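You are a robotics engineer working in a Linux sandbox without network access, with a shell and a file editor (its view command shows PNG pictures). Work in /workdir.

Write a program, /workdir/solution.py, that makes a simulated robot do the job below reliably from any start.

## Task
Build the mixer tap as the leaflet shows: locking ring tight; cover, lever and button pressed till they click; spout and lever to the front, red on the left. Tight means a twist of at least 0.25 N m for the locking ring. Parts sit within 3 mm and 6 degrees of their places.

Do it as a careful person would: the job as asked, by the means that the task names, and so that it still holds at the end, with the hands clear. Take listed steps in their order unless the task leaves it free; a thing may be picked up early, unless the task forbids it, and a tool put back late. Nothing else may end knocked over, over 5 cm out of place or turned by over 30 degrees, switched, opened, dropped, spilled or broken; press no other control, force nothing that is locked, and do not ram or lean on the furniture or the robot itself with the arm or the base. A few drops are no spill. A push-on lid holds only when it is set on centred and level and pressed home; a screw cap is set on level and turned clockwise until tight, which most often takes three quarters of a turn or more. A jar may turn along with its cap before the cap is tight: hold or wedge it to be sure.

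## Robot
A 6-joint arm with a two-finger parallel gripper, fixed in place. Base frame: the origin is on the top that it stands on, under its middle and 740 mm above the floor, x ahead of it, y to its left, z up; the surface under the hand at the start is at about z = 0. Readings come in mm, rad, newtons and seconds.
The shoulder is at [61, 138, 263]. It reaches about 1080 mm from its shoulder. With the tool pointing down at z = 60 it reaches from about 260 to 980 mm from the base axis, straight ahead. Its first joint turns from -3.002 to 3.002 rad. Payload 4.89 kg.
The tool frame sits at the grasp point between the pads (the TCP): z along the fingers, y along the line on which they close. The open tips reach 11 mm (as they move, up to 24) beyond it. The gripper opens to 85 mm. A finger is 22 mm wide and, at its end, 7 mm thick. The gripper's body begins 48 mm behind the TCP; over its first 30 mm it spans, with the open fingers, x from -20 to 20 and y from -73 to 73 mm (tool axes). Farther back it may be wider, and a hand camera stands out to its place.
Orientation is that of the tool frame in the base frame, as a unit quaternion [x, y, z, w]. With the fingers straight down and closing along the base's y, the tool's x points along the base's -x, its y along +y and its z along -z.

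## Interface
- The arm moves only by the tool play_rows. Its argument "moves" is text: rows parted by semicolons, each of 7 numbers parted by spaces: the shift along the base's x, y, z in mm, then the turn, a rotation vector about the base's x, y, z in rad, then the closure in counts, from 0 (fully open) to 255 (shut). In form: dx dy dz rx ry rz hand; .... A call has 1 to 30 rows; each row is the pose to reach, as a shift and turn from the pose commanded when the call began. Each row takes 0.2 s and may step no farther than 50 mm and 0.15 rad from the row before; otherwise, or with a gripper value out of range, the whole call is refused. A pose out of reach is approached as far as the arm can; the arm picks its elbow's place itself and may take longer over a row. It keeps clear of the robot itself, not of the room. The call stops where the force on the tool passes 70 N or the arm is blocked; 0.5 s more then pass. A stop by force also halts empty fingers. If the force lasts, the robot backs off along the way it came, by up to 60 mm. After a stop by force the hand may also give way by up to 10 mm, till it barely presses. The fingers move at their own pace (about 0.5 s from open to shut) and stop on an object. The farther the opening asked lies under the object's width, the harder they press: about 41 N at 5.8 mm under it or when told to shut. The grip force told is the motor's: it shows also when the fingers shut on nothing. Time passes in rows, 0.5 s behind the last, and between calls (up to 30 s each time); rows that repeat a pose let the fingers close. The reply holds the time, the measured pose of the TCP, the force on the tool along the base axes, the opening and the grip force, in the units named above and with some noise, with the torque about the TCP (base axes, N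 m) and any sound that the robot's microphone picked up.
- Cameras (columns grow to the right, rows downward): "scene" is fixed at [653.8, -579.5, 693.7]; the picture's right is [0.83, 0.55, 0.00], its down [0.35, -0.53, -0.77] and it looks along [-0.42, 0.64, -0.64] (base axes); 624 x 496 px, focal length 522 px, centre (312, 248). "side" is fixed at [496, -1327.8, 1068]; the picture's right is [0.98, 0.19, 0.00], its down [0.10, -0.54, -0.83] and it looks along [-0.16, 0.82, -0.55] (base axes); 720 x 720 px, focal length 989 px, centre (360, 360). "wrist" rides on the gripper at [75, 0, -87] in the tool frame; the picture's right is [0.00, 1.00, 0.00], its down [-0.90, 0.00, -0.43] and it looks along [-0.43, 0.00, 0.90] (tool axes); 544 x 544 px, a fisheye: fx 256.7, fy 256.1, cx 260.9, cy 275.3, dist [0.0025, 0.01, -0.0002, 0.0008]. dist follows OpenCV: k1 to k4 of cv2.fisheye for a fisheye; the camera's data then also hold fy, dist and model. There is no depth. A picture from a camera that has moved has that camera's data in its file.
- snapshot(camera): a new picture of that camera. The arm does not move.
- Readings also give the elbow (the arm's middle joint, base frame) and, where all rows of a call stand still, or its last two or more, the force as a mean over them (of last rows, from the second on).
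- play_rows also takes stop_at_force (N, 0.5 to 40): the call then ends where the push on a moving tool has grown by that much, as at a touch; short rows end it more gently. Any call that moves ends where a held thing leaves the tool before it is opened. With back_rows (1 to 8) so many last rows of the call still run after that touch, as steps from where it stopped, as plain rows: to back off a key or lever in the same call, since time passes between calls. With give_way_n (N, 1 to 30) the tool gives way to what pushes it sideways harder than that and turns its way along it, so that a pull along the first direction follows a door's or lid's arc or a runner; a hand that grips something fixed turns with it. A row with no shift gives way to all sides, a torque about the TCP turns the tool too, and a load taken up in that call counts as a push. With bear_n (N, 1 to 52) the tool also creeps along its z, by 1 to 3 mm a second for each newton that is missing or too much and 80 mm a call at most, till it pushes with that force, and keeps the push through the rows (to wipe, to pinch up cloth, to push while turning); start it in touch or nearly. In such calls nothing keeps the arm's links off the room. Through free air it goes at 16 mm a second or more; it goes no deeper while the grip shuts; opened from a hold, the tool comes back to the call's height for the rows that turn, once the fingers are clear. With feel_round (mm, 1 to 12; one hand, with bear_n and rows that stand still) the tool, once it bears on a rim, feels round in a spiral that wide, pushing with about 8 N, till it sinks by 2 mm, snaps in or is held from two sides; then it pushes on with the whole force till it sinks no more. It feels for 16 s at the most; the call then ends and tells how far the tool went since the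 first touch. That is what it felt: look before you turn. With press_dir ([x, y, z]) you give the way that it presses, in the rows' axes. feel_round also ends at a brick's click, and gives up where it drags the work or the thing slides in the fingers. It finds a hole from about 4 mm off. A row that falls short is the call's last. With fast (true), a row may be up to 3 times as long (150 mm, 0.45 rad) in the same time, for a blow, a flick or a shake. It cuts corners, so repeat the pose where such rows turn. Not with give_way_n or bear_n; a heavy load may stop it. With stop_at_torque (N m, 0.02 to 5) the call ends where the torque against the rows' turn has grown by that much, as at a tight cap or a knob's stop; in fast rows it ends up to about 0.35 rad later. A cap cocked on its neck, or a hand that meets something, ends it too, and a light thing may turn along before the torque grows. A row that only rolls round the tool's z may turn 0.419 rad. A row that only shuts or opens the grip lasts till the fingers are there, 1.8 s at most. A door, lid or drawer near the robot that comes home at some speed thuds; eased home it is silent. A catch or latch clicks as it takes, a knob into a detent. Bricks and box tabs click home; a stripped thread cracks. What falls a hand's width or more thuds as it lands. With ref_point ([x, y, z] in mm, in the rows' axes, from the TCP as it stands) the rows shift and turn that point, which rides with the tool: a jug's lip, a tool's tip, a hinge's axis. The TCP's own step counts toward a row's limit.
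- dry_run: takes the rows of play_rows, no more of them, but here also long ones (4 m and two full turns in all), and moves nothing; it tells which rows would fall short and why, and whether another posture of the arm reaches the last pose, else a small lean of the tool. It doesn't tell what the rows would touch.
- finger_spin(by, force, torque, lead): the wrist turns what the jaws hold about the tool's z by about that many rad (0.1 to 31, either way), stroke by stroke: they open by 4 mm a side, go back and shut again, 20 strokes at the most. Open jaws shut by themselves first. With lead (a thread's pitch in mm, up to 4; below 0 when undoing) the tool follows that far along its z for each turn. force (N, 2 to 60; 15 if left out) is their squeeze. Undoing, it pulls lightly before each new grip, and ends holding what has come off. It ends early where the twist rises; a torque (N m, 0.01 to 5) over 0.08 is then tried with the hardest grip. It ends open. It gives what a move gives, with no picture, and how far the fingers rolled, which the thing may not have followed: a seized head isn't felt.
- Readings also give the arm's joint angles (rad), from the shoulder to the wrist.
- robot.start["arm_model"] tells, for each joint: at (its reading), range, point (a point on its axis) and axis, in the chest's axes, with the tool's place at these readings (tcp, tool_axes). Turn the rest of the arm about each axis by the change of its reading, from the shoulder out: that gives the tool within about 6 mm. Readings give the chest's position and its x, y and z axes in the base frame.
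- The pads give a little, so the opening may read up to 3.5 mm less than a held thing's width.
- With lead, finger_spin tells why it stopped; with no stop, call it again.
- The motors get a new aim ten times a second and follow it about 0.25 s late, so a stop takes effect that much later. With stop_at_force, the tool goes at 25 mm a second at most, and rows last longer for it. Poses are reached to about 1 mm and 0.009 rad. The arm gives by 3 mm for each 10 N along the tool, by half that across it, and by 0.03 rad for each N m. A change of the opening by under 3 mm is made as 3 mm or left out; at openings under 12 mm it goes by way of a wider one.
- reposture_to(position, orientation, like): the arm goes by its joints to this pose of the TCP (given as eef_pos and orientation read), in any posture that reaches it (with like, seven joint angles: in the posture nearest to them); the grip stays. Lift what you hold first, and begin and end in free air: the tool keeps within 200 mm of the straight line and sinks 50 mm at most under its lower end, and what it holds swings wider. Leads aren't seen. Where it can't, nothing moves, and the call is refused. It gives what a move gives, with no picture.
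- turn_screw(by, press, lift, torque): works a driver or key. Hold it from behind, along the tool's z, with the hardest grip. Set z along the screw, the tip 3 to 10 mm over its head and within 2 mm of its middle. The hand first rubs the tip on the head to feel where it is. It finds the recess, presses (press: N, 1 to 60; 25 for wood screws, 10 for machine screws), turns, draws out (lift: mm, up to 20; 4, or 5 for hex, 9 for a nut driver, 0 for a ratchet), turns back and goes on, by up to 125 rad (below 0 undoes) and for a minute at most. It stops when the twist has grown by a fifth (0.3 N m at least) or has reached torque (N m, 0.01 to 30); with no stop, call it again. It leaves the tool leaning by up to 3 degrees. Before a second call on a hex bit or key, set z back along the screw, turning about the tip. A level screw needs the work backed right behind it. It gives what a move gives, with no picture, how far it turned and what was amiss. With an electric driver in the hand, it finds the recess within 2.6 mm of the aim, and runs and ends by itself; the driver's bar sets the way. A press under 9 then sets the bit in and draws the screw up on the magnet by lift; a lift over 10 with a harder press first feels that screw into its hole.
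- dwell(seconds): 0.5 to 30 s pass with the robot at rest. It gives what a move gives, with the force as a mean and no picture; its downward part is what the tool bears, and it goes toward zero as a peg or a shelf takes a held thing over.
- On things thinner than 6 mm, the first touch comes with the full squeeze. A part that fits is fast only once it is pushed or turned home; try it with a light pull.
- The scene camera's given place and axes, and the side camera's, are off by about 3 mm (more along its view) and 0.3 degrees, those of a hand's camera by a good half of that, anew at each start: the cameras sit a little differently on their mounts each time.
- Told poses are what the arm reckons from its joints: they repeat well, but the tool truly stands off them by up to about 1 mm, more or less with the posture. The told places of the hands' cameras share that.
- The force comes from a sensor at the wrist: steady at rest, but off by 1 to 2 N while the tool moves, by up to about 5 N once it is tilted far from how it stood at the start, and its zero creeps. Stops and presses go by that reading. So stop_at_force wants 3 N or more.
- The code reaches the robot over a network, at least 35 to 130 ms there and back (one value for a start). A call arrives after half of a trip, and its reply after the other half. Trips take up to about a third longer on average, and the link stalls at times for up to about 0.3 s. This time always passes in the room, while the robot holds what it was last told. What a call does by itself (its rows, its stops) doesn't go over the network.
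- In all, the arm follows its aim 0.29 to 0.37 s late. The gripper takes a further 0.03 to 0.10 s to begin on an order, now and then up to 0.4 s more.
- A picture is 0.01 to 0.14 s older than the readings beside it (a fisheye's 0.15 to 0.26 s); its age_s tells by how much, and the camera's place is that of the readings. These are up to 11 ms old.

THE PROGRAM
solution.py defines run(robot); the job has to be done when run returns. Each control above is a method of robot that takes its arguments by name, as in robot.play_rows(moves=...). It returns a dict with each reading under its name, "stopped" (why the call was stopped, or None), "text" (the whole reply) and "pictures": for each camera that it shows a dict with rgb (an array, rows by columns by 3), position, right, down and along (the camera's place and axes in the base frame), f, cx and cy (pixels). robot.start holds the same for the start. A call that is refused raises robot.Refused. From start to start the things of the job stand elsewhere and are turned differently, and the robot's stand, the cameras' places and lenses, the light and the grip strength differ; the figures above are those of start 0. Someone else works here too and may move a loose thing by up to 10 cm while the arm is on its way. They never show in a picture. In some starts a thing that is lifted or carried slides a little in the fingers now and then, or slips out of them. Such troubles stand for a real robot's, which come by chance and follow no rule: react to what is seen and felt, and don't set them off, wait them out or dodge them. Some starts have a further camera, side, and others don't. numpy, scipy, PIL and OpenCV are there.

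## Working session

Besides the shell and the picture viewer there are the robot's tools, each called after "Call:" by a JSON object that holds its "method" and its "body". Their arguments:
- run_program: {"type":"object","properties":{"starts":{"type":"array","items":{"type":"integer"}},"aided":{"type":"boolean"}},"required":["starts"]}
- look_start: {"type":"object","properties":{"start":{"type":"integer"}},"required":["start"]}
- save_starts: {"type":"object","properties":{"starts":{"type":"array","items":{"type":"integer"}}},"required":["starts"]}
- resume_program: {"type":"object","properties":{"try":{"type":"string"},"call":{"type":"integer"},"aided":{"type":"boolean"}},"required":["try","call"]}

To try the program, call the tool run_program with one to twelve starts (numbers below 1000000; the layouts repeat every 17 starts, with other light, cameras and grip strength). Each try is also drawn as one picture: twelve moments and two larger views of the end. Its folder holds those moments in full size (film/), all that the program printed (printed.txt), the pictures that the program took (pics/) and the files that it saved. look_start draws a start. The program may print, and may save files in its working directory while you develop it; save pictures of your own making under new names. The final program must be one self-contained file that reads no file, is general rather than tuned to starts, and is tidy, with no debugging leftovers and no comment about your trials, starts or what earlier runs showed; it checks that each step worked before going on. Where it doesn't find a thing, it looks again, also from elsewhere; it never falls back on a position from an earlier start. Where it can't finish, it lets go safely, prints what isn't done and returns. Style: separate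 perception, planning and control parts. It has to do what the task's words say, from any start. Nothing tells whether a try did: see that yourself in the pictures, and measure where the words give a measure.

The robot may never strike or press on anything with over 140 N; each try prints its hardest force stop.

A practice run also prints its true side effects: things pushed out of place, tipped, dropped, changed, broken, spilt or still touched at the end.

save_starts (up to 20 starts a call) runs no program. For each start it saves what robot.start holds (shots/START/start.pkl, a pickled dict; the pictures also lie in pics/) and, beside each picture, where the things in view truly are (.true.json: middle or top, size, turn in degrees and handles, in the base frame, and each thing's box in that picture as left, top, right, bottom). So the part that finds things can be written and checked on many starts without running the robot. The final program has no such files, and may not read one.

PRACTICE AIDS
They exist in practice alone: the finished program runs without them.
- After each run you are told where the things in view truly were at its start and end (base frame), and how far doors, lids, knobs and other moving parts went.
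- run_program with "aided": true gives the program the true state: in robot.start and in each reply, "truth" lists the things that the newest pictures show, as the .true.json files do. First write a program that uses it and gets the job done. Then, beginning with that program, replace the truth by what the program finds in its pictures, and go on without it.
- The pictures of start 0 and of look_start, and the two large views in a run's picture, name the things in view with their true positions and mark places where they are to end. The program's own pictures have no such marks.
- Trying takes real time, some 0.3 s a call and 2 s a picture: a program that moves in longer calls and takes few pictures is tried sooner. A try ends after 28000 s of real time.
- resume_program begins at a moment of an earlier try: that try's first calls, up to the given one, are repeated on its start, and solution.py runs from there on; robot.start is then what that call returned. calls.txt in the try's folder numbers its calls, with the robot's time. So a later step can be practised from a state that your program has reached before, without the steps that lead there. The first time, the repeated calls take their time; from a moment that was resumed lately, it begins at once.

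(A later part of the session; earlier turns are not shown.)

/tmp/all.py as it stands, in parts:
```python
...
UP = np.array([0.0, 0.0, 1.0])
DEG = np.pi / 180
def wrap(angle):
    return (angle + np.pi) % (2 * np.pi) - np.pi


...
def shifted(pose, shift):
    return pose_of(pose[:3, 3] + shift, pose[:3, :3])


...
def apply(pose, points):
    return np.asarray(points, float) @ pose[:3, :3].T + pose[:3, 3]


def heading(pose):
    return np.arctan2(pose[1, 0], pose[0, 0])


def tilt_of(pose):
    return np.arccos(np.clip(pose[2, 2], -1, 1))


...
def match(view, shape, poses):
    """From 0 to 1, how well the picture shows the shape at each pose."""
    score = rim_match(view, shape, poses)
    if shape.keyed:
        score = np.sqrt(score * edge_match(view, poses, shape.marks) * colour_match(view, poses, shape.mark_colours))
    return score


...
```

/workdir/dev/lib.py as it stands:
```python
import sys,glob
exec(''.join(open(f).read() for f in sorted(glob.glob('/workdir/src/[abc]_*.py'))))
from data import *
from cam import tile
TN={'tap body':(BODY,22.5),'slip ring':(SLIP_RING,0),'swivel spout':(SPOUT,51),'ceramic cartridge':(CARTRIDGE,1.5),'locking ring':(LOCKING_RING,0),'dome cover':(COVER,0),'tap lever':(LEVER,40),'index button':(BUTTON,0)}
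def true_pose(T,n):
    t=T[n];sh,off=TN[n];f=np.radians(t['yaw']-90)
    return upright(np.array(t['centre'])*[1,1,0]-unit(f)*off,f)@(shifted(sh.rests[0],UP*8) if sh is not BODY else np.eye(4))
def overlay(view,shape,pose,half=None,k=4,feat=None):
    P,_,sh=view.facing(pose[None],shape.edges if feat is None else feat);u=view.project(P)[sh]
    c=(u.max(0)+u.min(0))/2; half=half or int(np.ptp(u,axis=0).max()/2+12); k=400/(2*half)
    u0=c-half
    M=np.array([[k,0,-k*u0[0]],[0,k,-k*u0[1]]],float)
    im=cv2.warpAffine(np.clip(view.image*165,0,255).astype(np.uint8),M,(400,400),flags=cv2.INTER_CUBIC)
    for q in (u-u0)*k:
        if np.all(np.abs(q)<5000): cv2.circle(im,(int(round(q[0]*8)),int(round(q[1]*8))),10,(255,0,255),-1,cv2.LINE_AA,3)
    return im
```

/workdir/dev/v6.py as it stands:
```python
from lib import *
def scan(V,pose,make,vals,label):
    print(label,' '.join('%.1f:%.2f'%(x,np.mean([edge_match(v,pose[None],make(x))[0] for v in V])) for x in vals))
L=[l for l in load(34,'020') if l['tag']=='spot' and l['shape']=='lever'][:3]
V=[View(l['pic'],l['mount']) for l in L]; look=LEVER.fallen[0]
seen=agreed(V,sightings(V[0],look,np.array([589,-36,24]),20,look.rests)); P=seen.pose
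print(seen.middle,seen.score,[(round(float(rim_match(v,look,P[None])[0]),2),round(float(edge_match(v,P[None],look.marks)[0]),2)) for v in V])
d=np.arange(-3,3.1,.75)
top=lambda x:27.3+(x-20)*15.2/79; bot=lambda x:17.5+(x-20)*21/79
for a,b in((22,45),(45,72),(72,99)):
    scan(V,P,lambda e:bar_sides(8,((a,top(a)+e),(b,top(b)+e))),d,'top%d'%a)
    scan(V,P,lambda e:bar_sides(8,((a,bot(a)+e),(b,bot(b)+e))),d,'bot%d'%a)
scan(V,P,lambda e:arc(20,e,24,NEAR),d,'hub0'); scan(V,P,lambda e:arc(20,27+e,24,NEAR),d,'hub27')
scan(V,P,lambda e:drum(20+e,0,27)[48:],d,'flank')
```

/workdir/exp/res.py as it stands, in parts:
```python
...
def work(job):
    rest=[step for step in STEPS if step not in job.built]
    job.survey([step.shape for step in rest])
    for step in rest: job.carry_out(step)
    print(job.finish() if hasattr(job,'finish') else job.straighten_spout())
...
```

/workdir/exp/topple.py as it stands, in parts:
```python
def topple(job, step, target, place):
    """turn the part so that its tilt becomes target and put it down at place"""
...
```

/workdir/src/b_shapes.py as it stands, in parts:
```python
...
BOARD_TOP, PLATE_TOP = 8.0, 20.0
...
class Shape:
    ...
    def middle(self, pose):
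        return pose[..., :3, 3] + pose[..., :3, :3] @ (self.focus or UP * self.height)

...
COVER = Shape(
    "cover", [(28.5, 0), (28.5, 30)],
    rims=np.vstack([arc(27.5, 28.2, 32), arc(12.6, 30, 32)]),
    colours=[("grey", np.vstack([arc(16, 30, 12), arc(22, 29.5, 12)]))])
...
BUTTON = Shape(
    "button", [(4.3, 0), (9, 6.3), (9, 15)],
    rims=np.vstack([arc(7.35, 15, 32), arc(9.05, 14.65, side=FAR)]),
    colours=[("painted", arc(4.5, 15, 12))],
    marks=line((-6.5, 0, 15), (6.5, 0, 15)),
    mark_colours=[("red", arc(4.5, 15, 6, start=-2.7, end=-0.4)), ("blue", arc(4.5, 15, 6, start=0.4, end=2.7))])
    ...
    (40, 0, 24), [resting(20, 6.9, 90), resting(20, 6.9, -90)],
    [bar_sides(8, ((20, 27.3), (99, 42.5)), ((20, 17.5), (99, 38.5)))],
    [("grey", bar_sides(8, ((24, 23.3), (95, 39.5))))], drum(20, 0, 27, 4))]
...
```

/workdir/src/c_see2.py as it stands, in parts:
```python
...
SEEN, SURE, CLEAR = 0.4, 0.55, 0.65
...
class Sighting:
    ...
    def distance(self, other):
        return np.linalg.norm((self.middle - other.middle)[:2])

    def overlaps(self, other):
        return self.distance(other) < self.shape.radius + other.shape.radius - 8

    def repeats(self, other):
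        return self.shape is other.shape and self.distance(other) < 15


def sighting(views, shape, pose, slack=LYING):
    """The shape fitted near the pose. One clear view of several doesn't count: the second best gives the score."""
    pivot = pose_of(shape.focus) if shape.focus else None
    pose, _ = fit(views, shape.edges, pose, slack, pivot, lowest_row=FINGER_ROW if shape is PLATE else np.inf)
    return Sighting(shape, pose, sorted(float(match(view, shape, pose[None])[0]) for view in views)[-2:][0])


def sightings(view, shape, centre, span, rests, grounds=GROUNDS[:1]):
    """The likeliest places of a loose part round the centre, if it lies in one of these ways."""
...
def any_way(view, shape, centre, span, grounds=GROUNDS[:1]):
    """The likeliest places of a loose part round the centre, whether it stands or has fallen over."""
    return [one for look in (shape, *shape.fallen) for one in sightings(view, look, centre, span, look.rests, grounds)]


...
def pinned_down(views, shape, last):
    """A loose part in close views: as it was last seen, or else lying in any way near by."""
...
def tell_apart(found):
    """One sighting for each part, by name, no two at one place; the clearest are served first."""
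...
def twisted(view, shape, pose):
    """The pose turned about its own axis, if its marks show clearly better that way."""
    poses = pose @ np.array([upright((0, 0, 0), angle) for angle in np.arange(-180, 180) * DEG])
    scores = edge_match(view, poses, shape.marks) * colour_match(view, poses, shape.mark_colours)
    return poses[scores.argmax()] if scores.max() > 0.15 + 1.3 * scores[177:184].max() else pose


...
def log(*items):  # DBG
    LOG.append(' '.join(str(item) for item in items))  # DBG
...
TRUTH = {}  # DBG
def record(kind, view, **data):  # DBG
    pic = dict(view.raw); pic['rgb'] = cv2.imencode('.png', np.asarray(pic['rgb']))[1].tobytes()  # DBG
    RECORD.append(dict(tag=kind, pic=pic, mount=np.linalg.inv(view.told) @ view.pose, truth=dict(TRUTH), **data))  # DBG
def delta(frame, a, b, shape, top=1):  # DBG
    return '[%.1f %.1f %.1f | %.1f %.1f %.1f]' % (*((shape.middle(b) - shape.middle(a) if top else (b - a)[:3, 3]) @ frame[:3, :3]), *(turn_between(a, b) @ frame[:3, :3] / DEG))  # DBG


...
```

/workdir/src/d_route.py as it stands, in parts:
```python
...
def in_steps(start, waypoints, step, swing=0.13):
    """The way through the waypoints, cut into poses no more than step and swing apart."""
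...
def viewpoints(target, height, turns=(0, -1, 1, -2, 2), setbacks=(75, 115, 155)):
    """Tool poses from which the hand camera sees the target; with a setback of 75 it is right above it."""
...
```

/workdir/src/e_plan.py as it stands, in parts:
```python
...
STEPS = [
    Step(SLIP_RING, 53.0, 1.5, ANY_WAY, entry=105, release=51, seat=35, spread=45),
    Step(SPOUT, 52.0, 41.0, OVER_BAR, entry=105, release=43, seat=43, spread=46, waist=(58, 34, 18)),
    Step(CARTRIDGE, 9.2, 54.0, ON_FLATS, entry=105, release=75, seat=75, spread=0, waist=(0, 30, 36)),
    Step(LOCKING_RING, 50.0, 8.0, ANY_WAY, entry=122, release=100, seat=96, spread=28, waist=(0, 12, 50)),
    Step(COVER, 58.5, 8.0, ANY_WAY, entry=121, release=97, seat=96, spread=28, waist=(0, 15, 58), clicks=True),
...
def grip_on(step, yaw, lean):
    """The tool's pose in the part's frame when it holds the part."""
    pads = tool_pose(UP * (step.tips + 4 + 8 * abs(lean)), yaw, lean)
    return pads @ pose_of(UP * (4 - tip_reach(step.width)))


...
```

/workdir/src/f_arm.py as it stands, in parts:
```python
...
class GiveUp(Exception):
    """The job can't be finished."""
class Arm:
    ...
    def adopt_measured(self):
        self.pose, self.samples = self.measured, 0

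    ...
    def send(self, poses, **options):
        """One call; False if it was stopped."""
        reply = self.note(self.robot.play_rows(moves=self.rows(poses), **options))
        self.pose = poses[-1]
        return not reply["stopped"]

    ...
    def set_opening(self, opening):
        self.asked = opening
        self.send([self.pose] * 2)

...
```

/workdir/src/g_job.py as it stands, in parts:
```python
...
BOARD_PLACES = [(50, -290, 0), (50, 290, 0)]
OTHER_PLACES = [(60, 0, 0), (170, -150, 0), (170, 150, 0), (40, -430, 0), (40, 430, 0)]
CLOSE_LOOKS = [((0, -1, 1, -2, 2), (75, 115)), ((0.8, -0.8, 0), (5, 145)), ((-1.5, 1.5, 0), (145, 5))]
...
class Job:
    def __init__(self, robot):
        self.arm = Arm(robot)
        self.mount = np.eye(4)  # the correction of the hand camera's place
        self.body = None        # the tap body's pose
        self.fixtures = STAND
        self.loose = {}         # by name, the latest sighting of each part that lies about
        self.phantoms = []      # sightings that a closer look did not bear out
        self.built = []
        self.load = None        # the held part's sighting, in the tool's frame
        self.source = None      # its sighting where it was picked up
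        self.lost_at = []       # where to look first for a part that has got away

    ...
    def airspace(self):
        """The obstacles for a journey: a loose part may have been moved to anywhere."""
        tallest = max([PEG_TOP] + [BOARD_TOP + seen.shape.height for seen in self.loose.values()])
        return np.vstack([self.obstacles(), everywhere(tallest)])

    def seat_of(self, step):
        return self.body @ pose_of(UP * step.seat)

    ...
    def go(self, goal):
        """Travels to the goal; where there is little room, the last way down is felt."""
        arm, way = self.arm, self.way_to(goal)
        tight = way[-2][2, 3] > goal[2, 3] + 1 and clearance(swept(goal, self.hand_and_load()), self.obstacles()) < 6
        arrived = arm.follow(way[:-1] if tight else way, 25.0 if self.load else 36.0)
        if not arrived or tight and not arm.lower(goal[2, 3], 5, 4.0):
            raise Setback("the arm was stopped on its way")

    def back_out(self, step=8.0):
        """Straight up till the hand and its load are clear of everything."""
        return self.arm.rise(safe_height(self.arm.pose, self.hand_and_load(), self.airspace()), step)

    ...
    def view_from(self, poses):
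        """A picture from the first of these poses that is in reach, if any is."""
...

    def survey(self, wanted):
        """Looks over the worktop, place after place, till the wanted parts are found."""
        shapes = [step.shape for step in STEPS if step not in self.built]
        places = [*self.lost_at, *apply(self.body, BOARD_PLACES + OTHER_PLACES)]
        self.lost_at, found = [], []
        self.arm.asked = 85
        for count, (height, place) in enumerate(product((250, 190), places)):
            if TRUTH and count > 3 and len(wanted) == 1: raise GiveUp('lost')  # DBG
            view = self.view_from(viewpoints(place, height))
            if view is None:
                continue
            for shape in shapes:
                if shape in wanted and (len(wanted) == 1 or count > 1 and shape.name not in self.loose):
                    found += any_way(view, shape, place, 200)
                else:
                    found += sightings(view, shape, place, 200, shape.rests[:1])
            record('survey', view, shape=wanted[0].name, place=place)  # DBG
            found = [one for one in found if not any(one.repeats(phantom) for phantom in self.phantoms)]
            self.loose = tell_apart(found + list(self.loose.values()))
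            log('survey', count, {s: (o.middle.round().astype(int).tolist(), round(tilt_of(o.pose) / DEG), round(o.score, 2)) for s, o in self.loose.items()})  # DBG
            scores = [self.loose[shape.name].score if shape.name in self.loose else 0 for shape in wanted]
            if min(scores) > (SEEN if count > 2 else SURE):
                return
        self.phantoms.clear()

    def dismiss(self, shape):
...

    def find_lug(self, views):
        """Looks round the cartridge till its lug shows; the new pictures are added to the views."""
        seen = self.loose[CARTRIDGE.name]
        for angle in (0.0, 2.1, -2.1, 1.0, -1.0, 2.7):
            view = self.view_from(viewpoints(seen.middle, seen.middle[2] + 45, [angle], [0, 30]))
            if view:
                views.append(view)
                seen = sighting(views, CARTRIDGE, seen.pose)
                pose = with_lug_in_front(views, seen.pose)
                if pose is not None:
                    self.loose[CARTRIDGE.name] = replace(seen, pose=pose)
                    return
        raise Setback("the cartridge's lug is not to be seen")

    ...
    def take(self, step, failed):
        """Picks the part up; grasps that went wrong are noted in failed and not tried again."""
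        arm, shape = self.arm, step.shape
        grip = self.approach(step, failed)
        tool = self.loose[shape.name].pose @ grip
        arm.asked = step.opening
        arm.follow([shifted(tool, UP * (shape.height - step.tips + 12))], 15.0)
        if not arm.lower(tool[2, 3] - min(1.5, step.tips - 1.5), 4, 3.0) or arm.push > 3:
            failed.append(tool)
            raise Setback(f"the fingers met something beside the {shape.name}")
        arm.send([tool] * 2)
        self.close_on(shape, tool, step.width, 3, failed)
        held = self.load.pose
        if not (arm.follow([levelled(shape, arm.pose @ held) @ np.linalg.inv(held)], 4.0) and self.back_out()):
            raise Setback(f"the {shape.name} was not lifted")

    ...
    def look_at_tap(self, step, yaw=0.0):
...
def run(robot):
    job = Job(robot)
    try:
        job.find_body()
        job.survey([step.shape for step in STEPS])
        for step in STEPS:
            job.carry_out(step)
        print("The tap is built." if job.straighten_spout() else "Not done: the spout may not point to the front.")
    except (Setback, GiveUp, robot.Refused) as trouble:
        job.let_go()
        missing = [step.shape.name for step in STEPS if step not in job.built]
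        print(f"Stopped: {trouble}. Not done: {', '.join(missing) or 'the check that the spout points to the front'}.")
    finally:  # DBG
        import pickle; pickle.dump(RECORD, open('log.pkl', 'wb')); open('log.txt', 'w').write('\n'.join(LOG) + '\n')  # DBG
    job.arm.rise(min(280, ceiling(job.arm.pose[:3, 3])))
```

```bash
cd /workdir/dev && sed -i "s/^L=\[l for l in load(34,'020').*/L=[l for l in load(34,'020') if l['tag']=='spot' and l['shape']=='lever' and np.linalg.norm(l['pose'][:2,3]-[600,-10])<60 and l['truth']['tap lever']['tilt']>80][:3]/" v6.py && python3 v6.py; grep -v '^      ' ../runs/020_start34/log.txt | head -12 | cut -c1-170
```

```text
[586.33311395 -38.28365453  25.53171028] 0.5871124963905898 [(0.77, 0.56), (0.84, 0.41), (0.65, 0.53)]
top22 -3.0:0.16 -2.2:0.59 -1.5:0.83 -0.8:0.83 0.0:0.86 0.8:0.90 1.5:0.80 2.2:0.51 3.0:0.31
bot22 -3.0:0.41 -2.2:0.68 -1.5:0.75 -0.8:0.80 0.0:0.85 0.8:0.72 1.5:0.31 2.2:0.03 3.0:0.00
top45 -3.0:0.15 -2.2:0.33 -1.5:0.48 -0.8:0.57 0.0:0.70 0.8:0.84 1.5:0.81 2.2:0.62 3.0:0.49
bot45 -3.0:0.34 -2.2:0.63 -1.5:0.84 -0.8:0.89 0.0:0.90 0.8:0.86 1.5:0.63 2.2:0.31 3.0:0.09
top72 -3.0:0.29 -2.2:0.22 -1.5:0.32 -0.8:0.51 0.0:0.66 0.8:0.72 1.5:0.66 2.2:0.52 3.0:0.40
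bot72 -3.0:0.20 -2.2:0.36 -1.5:0.56 -0.8:0.71 0.0:0.70 0.8:0.60 1.5:0.46 2.2:0.30 3.0:0.22
hub0 -3.0:0.06 -2.2:0.10 -1.5:0.25 -0.8:0.51 0.0:0.57 0.8:0.34 1.5:0.03 2.2:0.00 3.0:0.00
hub27 -3.0:0.01 -2.2:0.18 -1.5:0.39 -0.8:0.45 0.0:0.55 0.8:0.59 1.5:0.54 2.2:0.35 3.0:0.18
flank -3.0:0.24 -2.2:0.32 -1.5:0.34 -0.8:0.39 0.0:0.38 0.8:0.20 1.5:0.00 2.2:0.00 3.0:0.00
survey 0 {'lever': ([216, 162, 36], 0, 0.45)}
survey 1 {'button': ([525, -187, 23], 0, 0.71), 'lever': ([216, 162, 36], 0, 0.45)}
survey 2 {'button': ([525, -187, 23], 0, 0.71), 'lever': ([216, 162, 36], 0, 0.45)}
survey 3 {'button': ([525, -187, 23], 0, 0.71), 'lever': ([216, 162, 36], 0, 0.45)}
STEP lever
   spot lever 0.06 [209.9 170.9  34.4] tilt 0.4 [0.06, 0.11] [-6.6 9.0 -1.2 | -0.3 0.1 -20.8]
   spot lever 0.06 [209.9 170.9  34.7] tilt 0.4 [0.06, 0.11, 0.01] [-6.5 9.1 -0.9 | -0.3 0.1 -20.8]
survey 0 {'button': ([525, -187, 23], 0, 0.71), 'lever': ([291, 245, 25], 90, 0.46)}
survey 1 {'button': ([525, -187, 22], 0, 0.72), 'lever': ([587, -37, 22], 90, 0.56)}
   spot lever 0.61 [586.5 -38.1  25.1] tilt 88.5 [0.64, 0.61] [-0.8 -1.6 4.2 | -0.1 1.5 0.4]
   stand up: pick lean 0 put lean 58 tilt 88 -> 30 [ 0.  -0.  16.3  1. ]
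Trying again: the fingers did not close on the lever.
```

```bash
cd /workdir && python3 - <<'EOF'
p='/workdir/src/b_shapes.py'; s=open(p).read()
s=s.replace("((20, 27.3), (99, 42.5)), ((20, 17.5), (99, 38.5))","((20, 27.6), (99, 43.2)), ((20, 17.1), (99, 38.2))")
open(p,'w').write(s)
p='/workdir/src/c_see2.py'; s=open(p).read()
s=s.replace('''        return self.distance(other) < self.shape.radius + other.shape.radius - 8
''','''        first, second = (apply(one.pose, UP * one.shape.height / 2)[:2] for one in (self, other))
        return np.linalg.norm(first - second) < self.shape.radius + other.shape.radius - 10
''')
open(p,'w').write(s)

p='/workdir/src/g_job.py'; s=open(p).read()
s=s.replace('''        self.phantoms = []      # sightings that a closer look did not bear out
''','').replace("        self.phantoms.clear()\n        self.back_out()","        self.back_out()")
s=s.replace("[BOARD_TOP + seen.shape.height for seen in self.loose.values()]","[BOARD_TOP + step.shape.height for step in STEPS if step not in self.built]")
a=s.index('    def survey(self'); b=s.index('    def find_lug')
s=s[:a]+'''    def survey(self):
        """Notes the parts that stand on the two boards."""
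        found = []
        for place in apply(self.body, BOARD_PLACES):
            view = self.view_from(viewpoints(place, 250))
            for step in STEPS if view else []:
                if step in self.built: continue  # DBG
                found += sightings(view, step.shape, place, 200, step.shape.rests[:1])
            record('survey', view, shape='slip ring', place=place)  # DBG
        self.loose = tell_apart(found)
        log('survey', {s: (o.middle.round().astype(int).tolist(), round(o.score, 2)) for s, o in self.loose.items()})  # DBG

    def leads(self, shape):
        """Sightings that may be the part: the last one, then those from one place after another."""
        tried = [self.loose[shape.name]] if shape.name in self.loose else []
        yield from tried
        self.loose.pop(shape.name, None)
        places = [one.middle for one in tried] + [*self.lost_at, *apply(self.body, BOARD_PLACES + OTHER_PLACES)]
        self.lost_at = []
        for height, place in product((250, 190), places):
            view = self.view_from(viewpoints(place, height))
            found = sorted(any_way(view, shape, place, 200) if view else [], key=lambda one: -one.score)
            if view: record('survey', view, shape=shape.name, place=place)  # DBG
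            log('   search', shape.name, np.round(place), [(o.middle.round().astype(int).tolist(), round(tilt_of(o.pose) / DEG), round(o.score, 2)) for o in found[:3]])  # DBG
            if TRUTH and height < 200: raise GiveUp('lost')  # DBG
            taken = [Sighting(COVER, self.body, 1.0), *self.loose.values()]
            found = [one for one in found if not any(one.overlaps(other) for other in taken)]
            for _ in range(2):
                found = [one for one in found if not any(one.repeats(other) for other in tried)]
                tried += found[:1]
                yield from found[:1]

    def examine(self, shape, lead):
        """Looks closely at a lead; if the part is there, notes it and gives the pictures that show it."""
        views = []
        target = apply(lead.pose, (30, 0, shape.height)) if shape.bar_tip else lead.middle
        for turns, setbacks in CLOSE_LOOKS:
            view = self.view_from(viewpoints(target, target[2] + (90 if shape.bar_tip else 70), turns, setbacks))
            views += [view] if view else []
            if view: record('spot', view, shape=shape.name, pose=lead.pose)  # DBG
            if view and len(views) > 1:
                seen = pinned_down(views, shape, lead)
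                log('   spot', shape.name, '%.2f' % seen.score, seen.middle.round(1), 'tilt %.1f' % (tilt_of(seen.pose) / DEG), [round(float(match(v, seen.shape, seen.pose[None])[0]), 2) for v in views], delta(np.eye(4), lead.pose, seen.pose, shape))  # DBG
                if seen.score > (SEEN if len(views) > 2 else SURE):
                    self.loose[shape.name] = seen
                    return [view for view in views if match(view, seen.shape, seen.pose[None])[0] > SEEN]
        return []

    def inspect(self, shape):
        """Finds a loose part, wherever it has got to; gives close pictures of it."""
        self.arm.asked = 85
        for lead in self.leads(shape):
            views = self.examine(shape, lead)
            if views:
                return views
        raise GiveUp(f"the {shape.name} is nowhere to be seen")

'''+s[b:]
s=s.replace("job.survey([step.shape for step in STEPS])","job.survey()")
open(p,'w').write(s)
for p in ('/workdir/exp/res.py','/workdir/exp/topple.py'):
    s=open(p).read(); s=s.replace("job.survey([step.shape for step in rest])","job.survey()").replace("job.survey([step.shape for step in STEPS])","job.survey()"); open(p,'w').write(s)
EOF
cat > exp/twist.py <<'EOF'

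def work(job):
    arm, step = job.arm, STEPS[-1]
    def look():
        v = job.look_at_tap(step)
        s = sighting([v], BUTTON, twisted(v, BUTTON, job.seat_of(step)), np.array([.5, .5, 1, .01, .01, .1]))
        tw = wrap(heading(s.pose) - heading(job.body))
        print('twist %.1f score %.2f' % (tw / DEG, s.score), TRUTH['index button'])
        return tw
    for torque in (0.05, 0.2):
        tw = look()
        grip = job.seat_of(step) @ grip_on(step, 0, 0)
        arm.asked = step.opening
        job.go(grip)
        arm.set_opening(8)
        goal = job.seat_of(step) @ grip_on(step, -tw, 0)
        print(arm.send(in_steps(arm.pose, [goal], 1, 0.03) + [goal], stop_at_torque=torque), arm.reading['moment'], arm.width)
        arm.adopt_measured()
        arm.set_opening(step.opening)
    look()
    grip = job.seat_of(step) @ grip_on(step, 0, 0)
    arm.asked = step.opening
    job.go(grip)
    arm.set_opening(8)
    print(arm.send(in_steps(grip, [shifted(grip, UP * 12)], 0.5), stop_at_force=20), arm.reading['wrist_force'], arm.width)
    arm.adopt_measured()
    job.view(); print(TRUTH['index button'])
    arm.set_opening(30)
EOF
python3 exp/res.py 017 35 7 exp/twist.py; tail -3 runs/017_start35/calls.txt
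```

```text
215 418.0 s play_rows
216 418.1 s snapshot
217 422.1 s play_rows
```

Call:
{"method": "resume_program", "body": {"try": "017_start35", "call": 216, "aided": true}}

```text
start 35: the program ran to its end; ended at 453 s after 21 calls; force stops 0; side effects: none; picture: runs/022_start35/film.png
truly, at the start (base frame, mm): slip ring middle [214.0, 236.0, 19.0], turned -79.0 degrees; swivel spout middle [318.0, 128.0, 35.0], turned -79.0 degrees; ceramic cartridge middle [383.0, 235.0, 44.0], turned -178.0 degrees; locking ring middle [211.0, -307.0, 21.0], turned 67.0 degrees; dome cover middle [242.0, -429.0, 23.0], turned -97.0 degrees; tap lever middle [366.0, -468.0, 30.0], turned -54.0 degrees; index button middle [241.0, -507.0, 16.0], turned -102.0 degrees; leaflet middle [561.0, -82.0, 133.0], turned -90.0 degrees; lever board middle [303.0, -425.0, 11.0], turned -97.0 degrees; tap body middle [331.0, -120.0, 53.0], turned -90.0 degrees
truly, at the end (base frame, mm): slip ring middle [354.0, -119.0, 39.0], turned -107.0 degrees; swivel spout middle [302.0, -119.0, 70.0], turned -91.0 degrees; ceramic cartridge middle [352.0, -120.0, 111.0], turned -90.0 degrees; locking ring middle [353.0, -119.0, 108.0], turned 132.0 degrees; dome cover middle [353.0, -119.0, 111.0], turned -6.0 degrees; tap lever middle [313.0, -119.0, 153.0], turned -90.0 degrees; index button middle [353.0, -120.0, 161.0], turned -90.0 degrees; tap body middle [331.0, -120.0, 53.0], turned -90.0 degrees; leaflet middle [561.0, -82.0, 133.0], turned -90.0 degrees; spout board middle [284.0, 183.0, 19.0], turned -79.0 degrees; lever board middle [303.0, -425.0, 11.0], turned -97.0 degrees
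twist 16.9 score 0.34 {'name': 'index button', 'centre': [353.0, -120.0, 160.0], 'size': [18.0, 18.0, 15.0], 'yaw': -71.0, 'tilt': 0, 'foot_top_z': [152.0, 167.0]}
True [-0.01, -0.17, 0.04] 17.9
twist 2.7 score 0.37 {'name': 'index button', 'centre': [353.0, -120.0, 160.0], 'size': [18.0, 18.0, 15.0], 'yaw': -88.0, 'tilt': 0, 'foot_top_z': [152.0, 167.0]}
True [0.11, -0.12, 0.04] 17.9
twist -0.7 score 0.32 {'name': 'index button', 'centre': [353.0, -120.0, 160.0], 'size': [18.0, 18.0, 15.0], 'yaw': -90.0, 'tilt': 0, 'foot_top_z': [152.0, 167.0]}
True [-1.4, 0.6, -0.8] 17.9
{'name': 'index button', 'centre': [353.0, -120.0, 171.0], 'size': [18.0, 18.0, 15.0], 'yaw': -90.0, 'tilt': 0, 'foot_top_z': [164.0, 179.0]}
```

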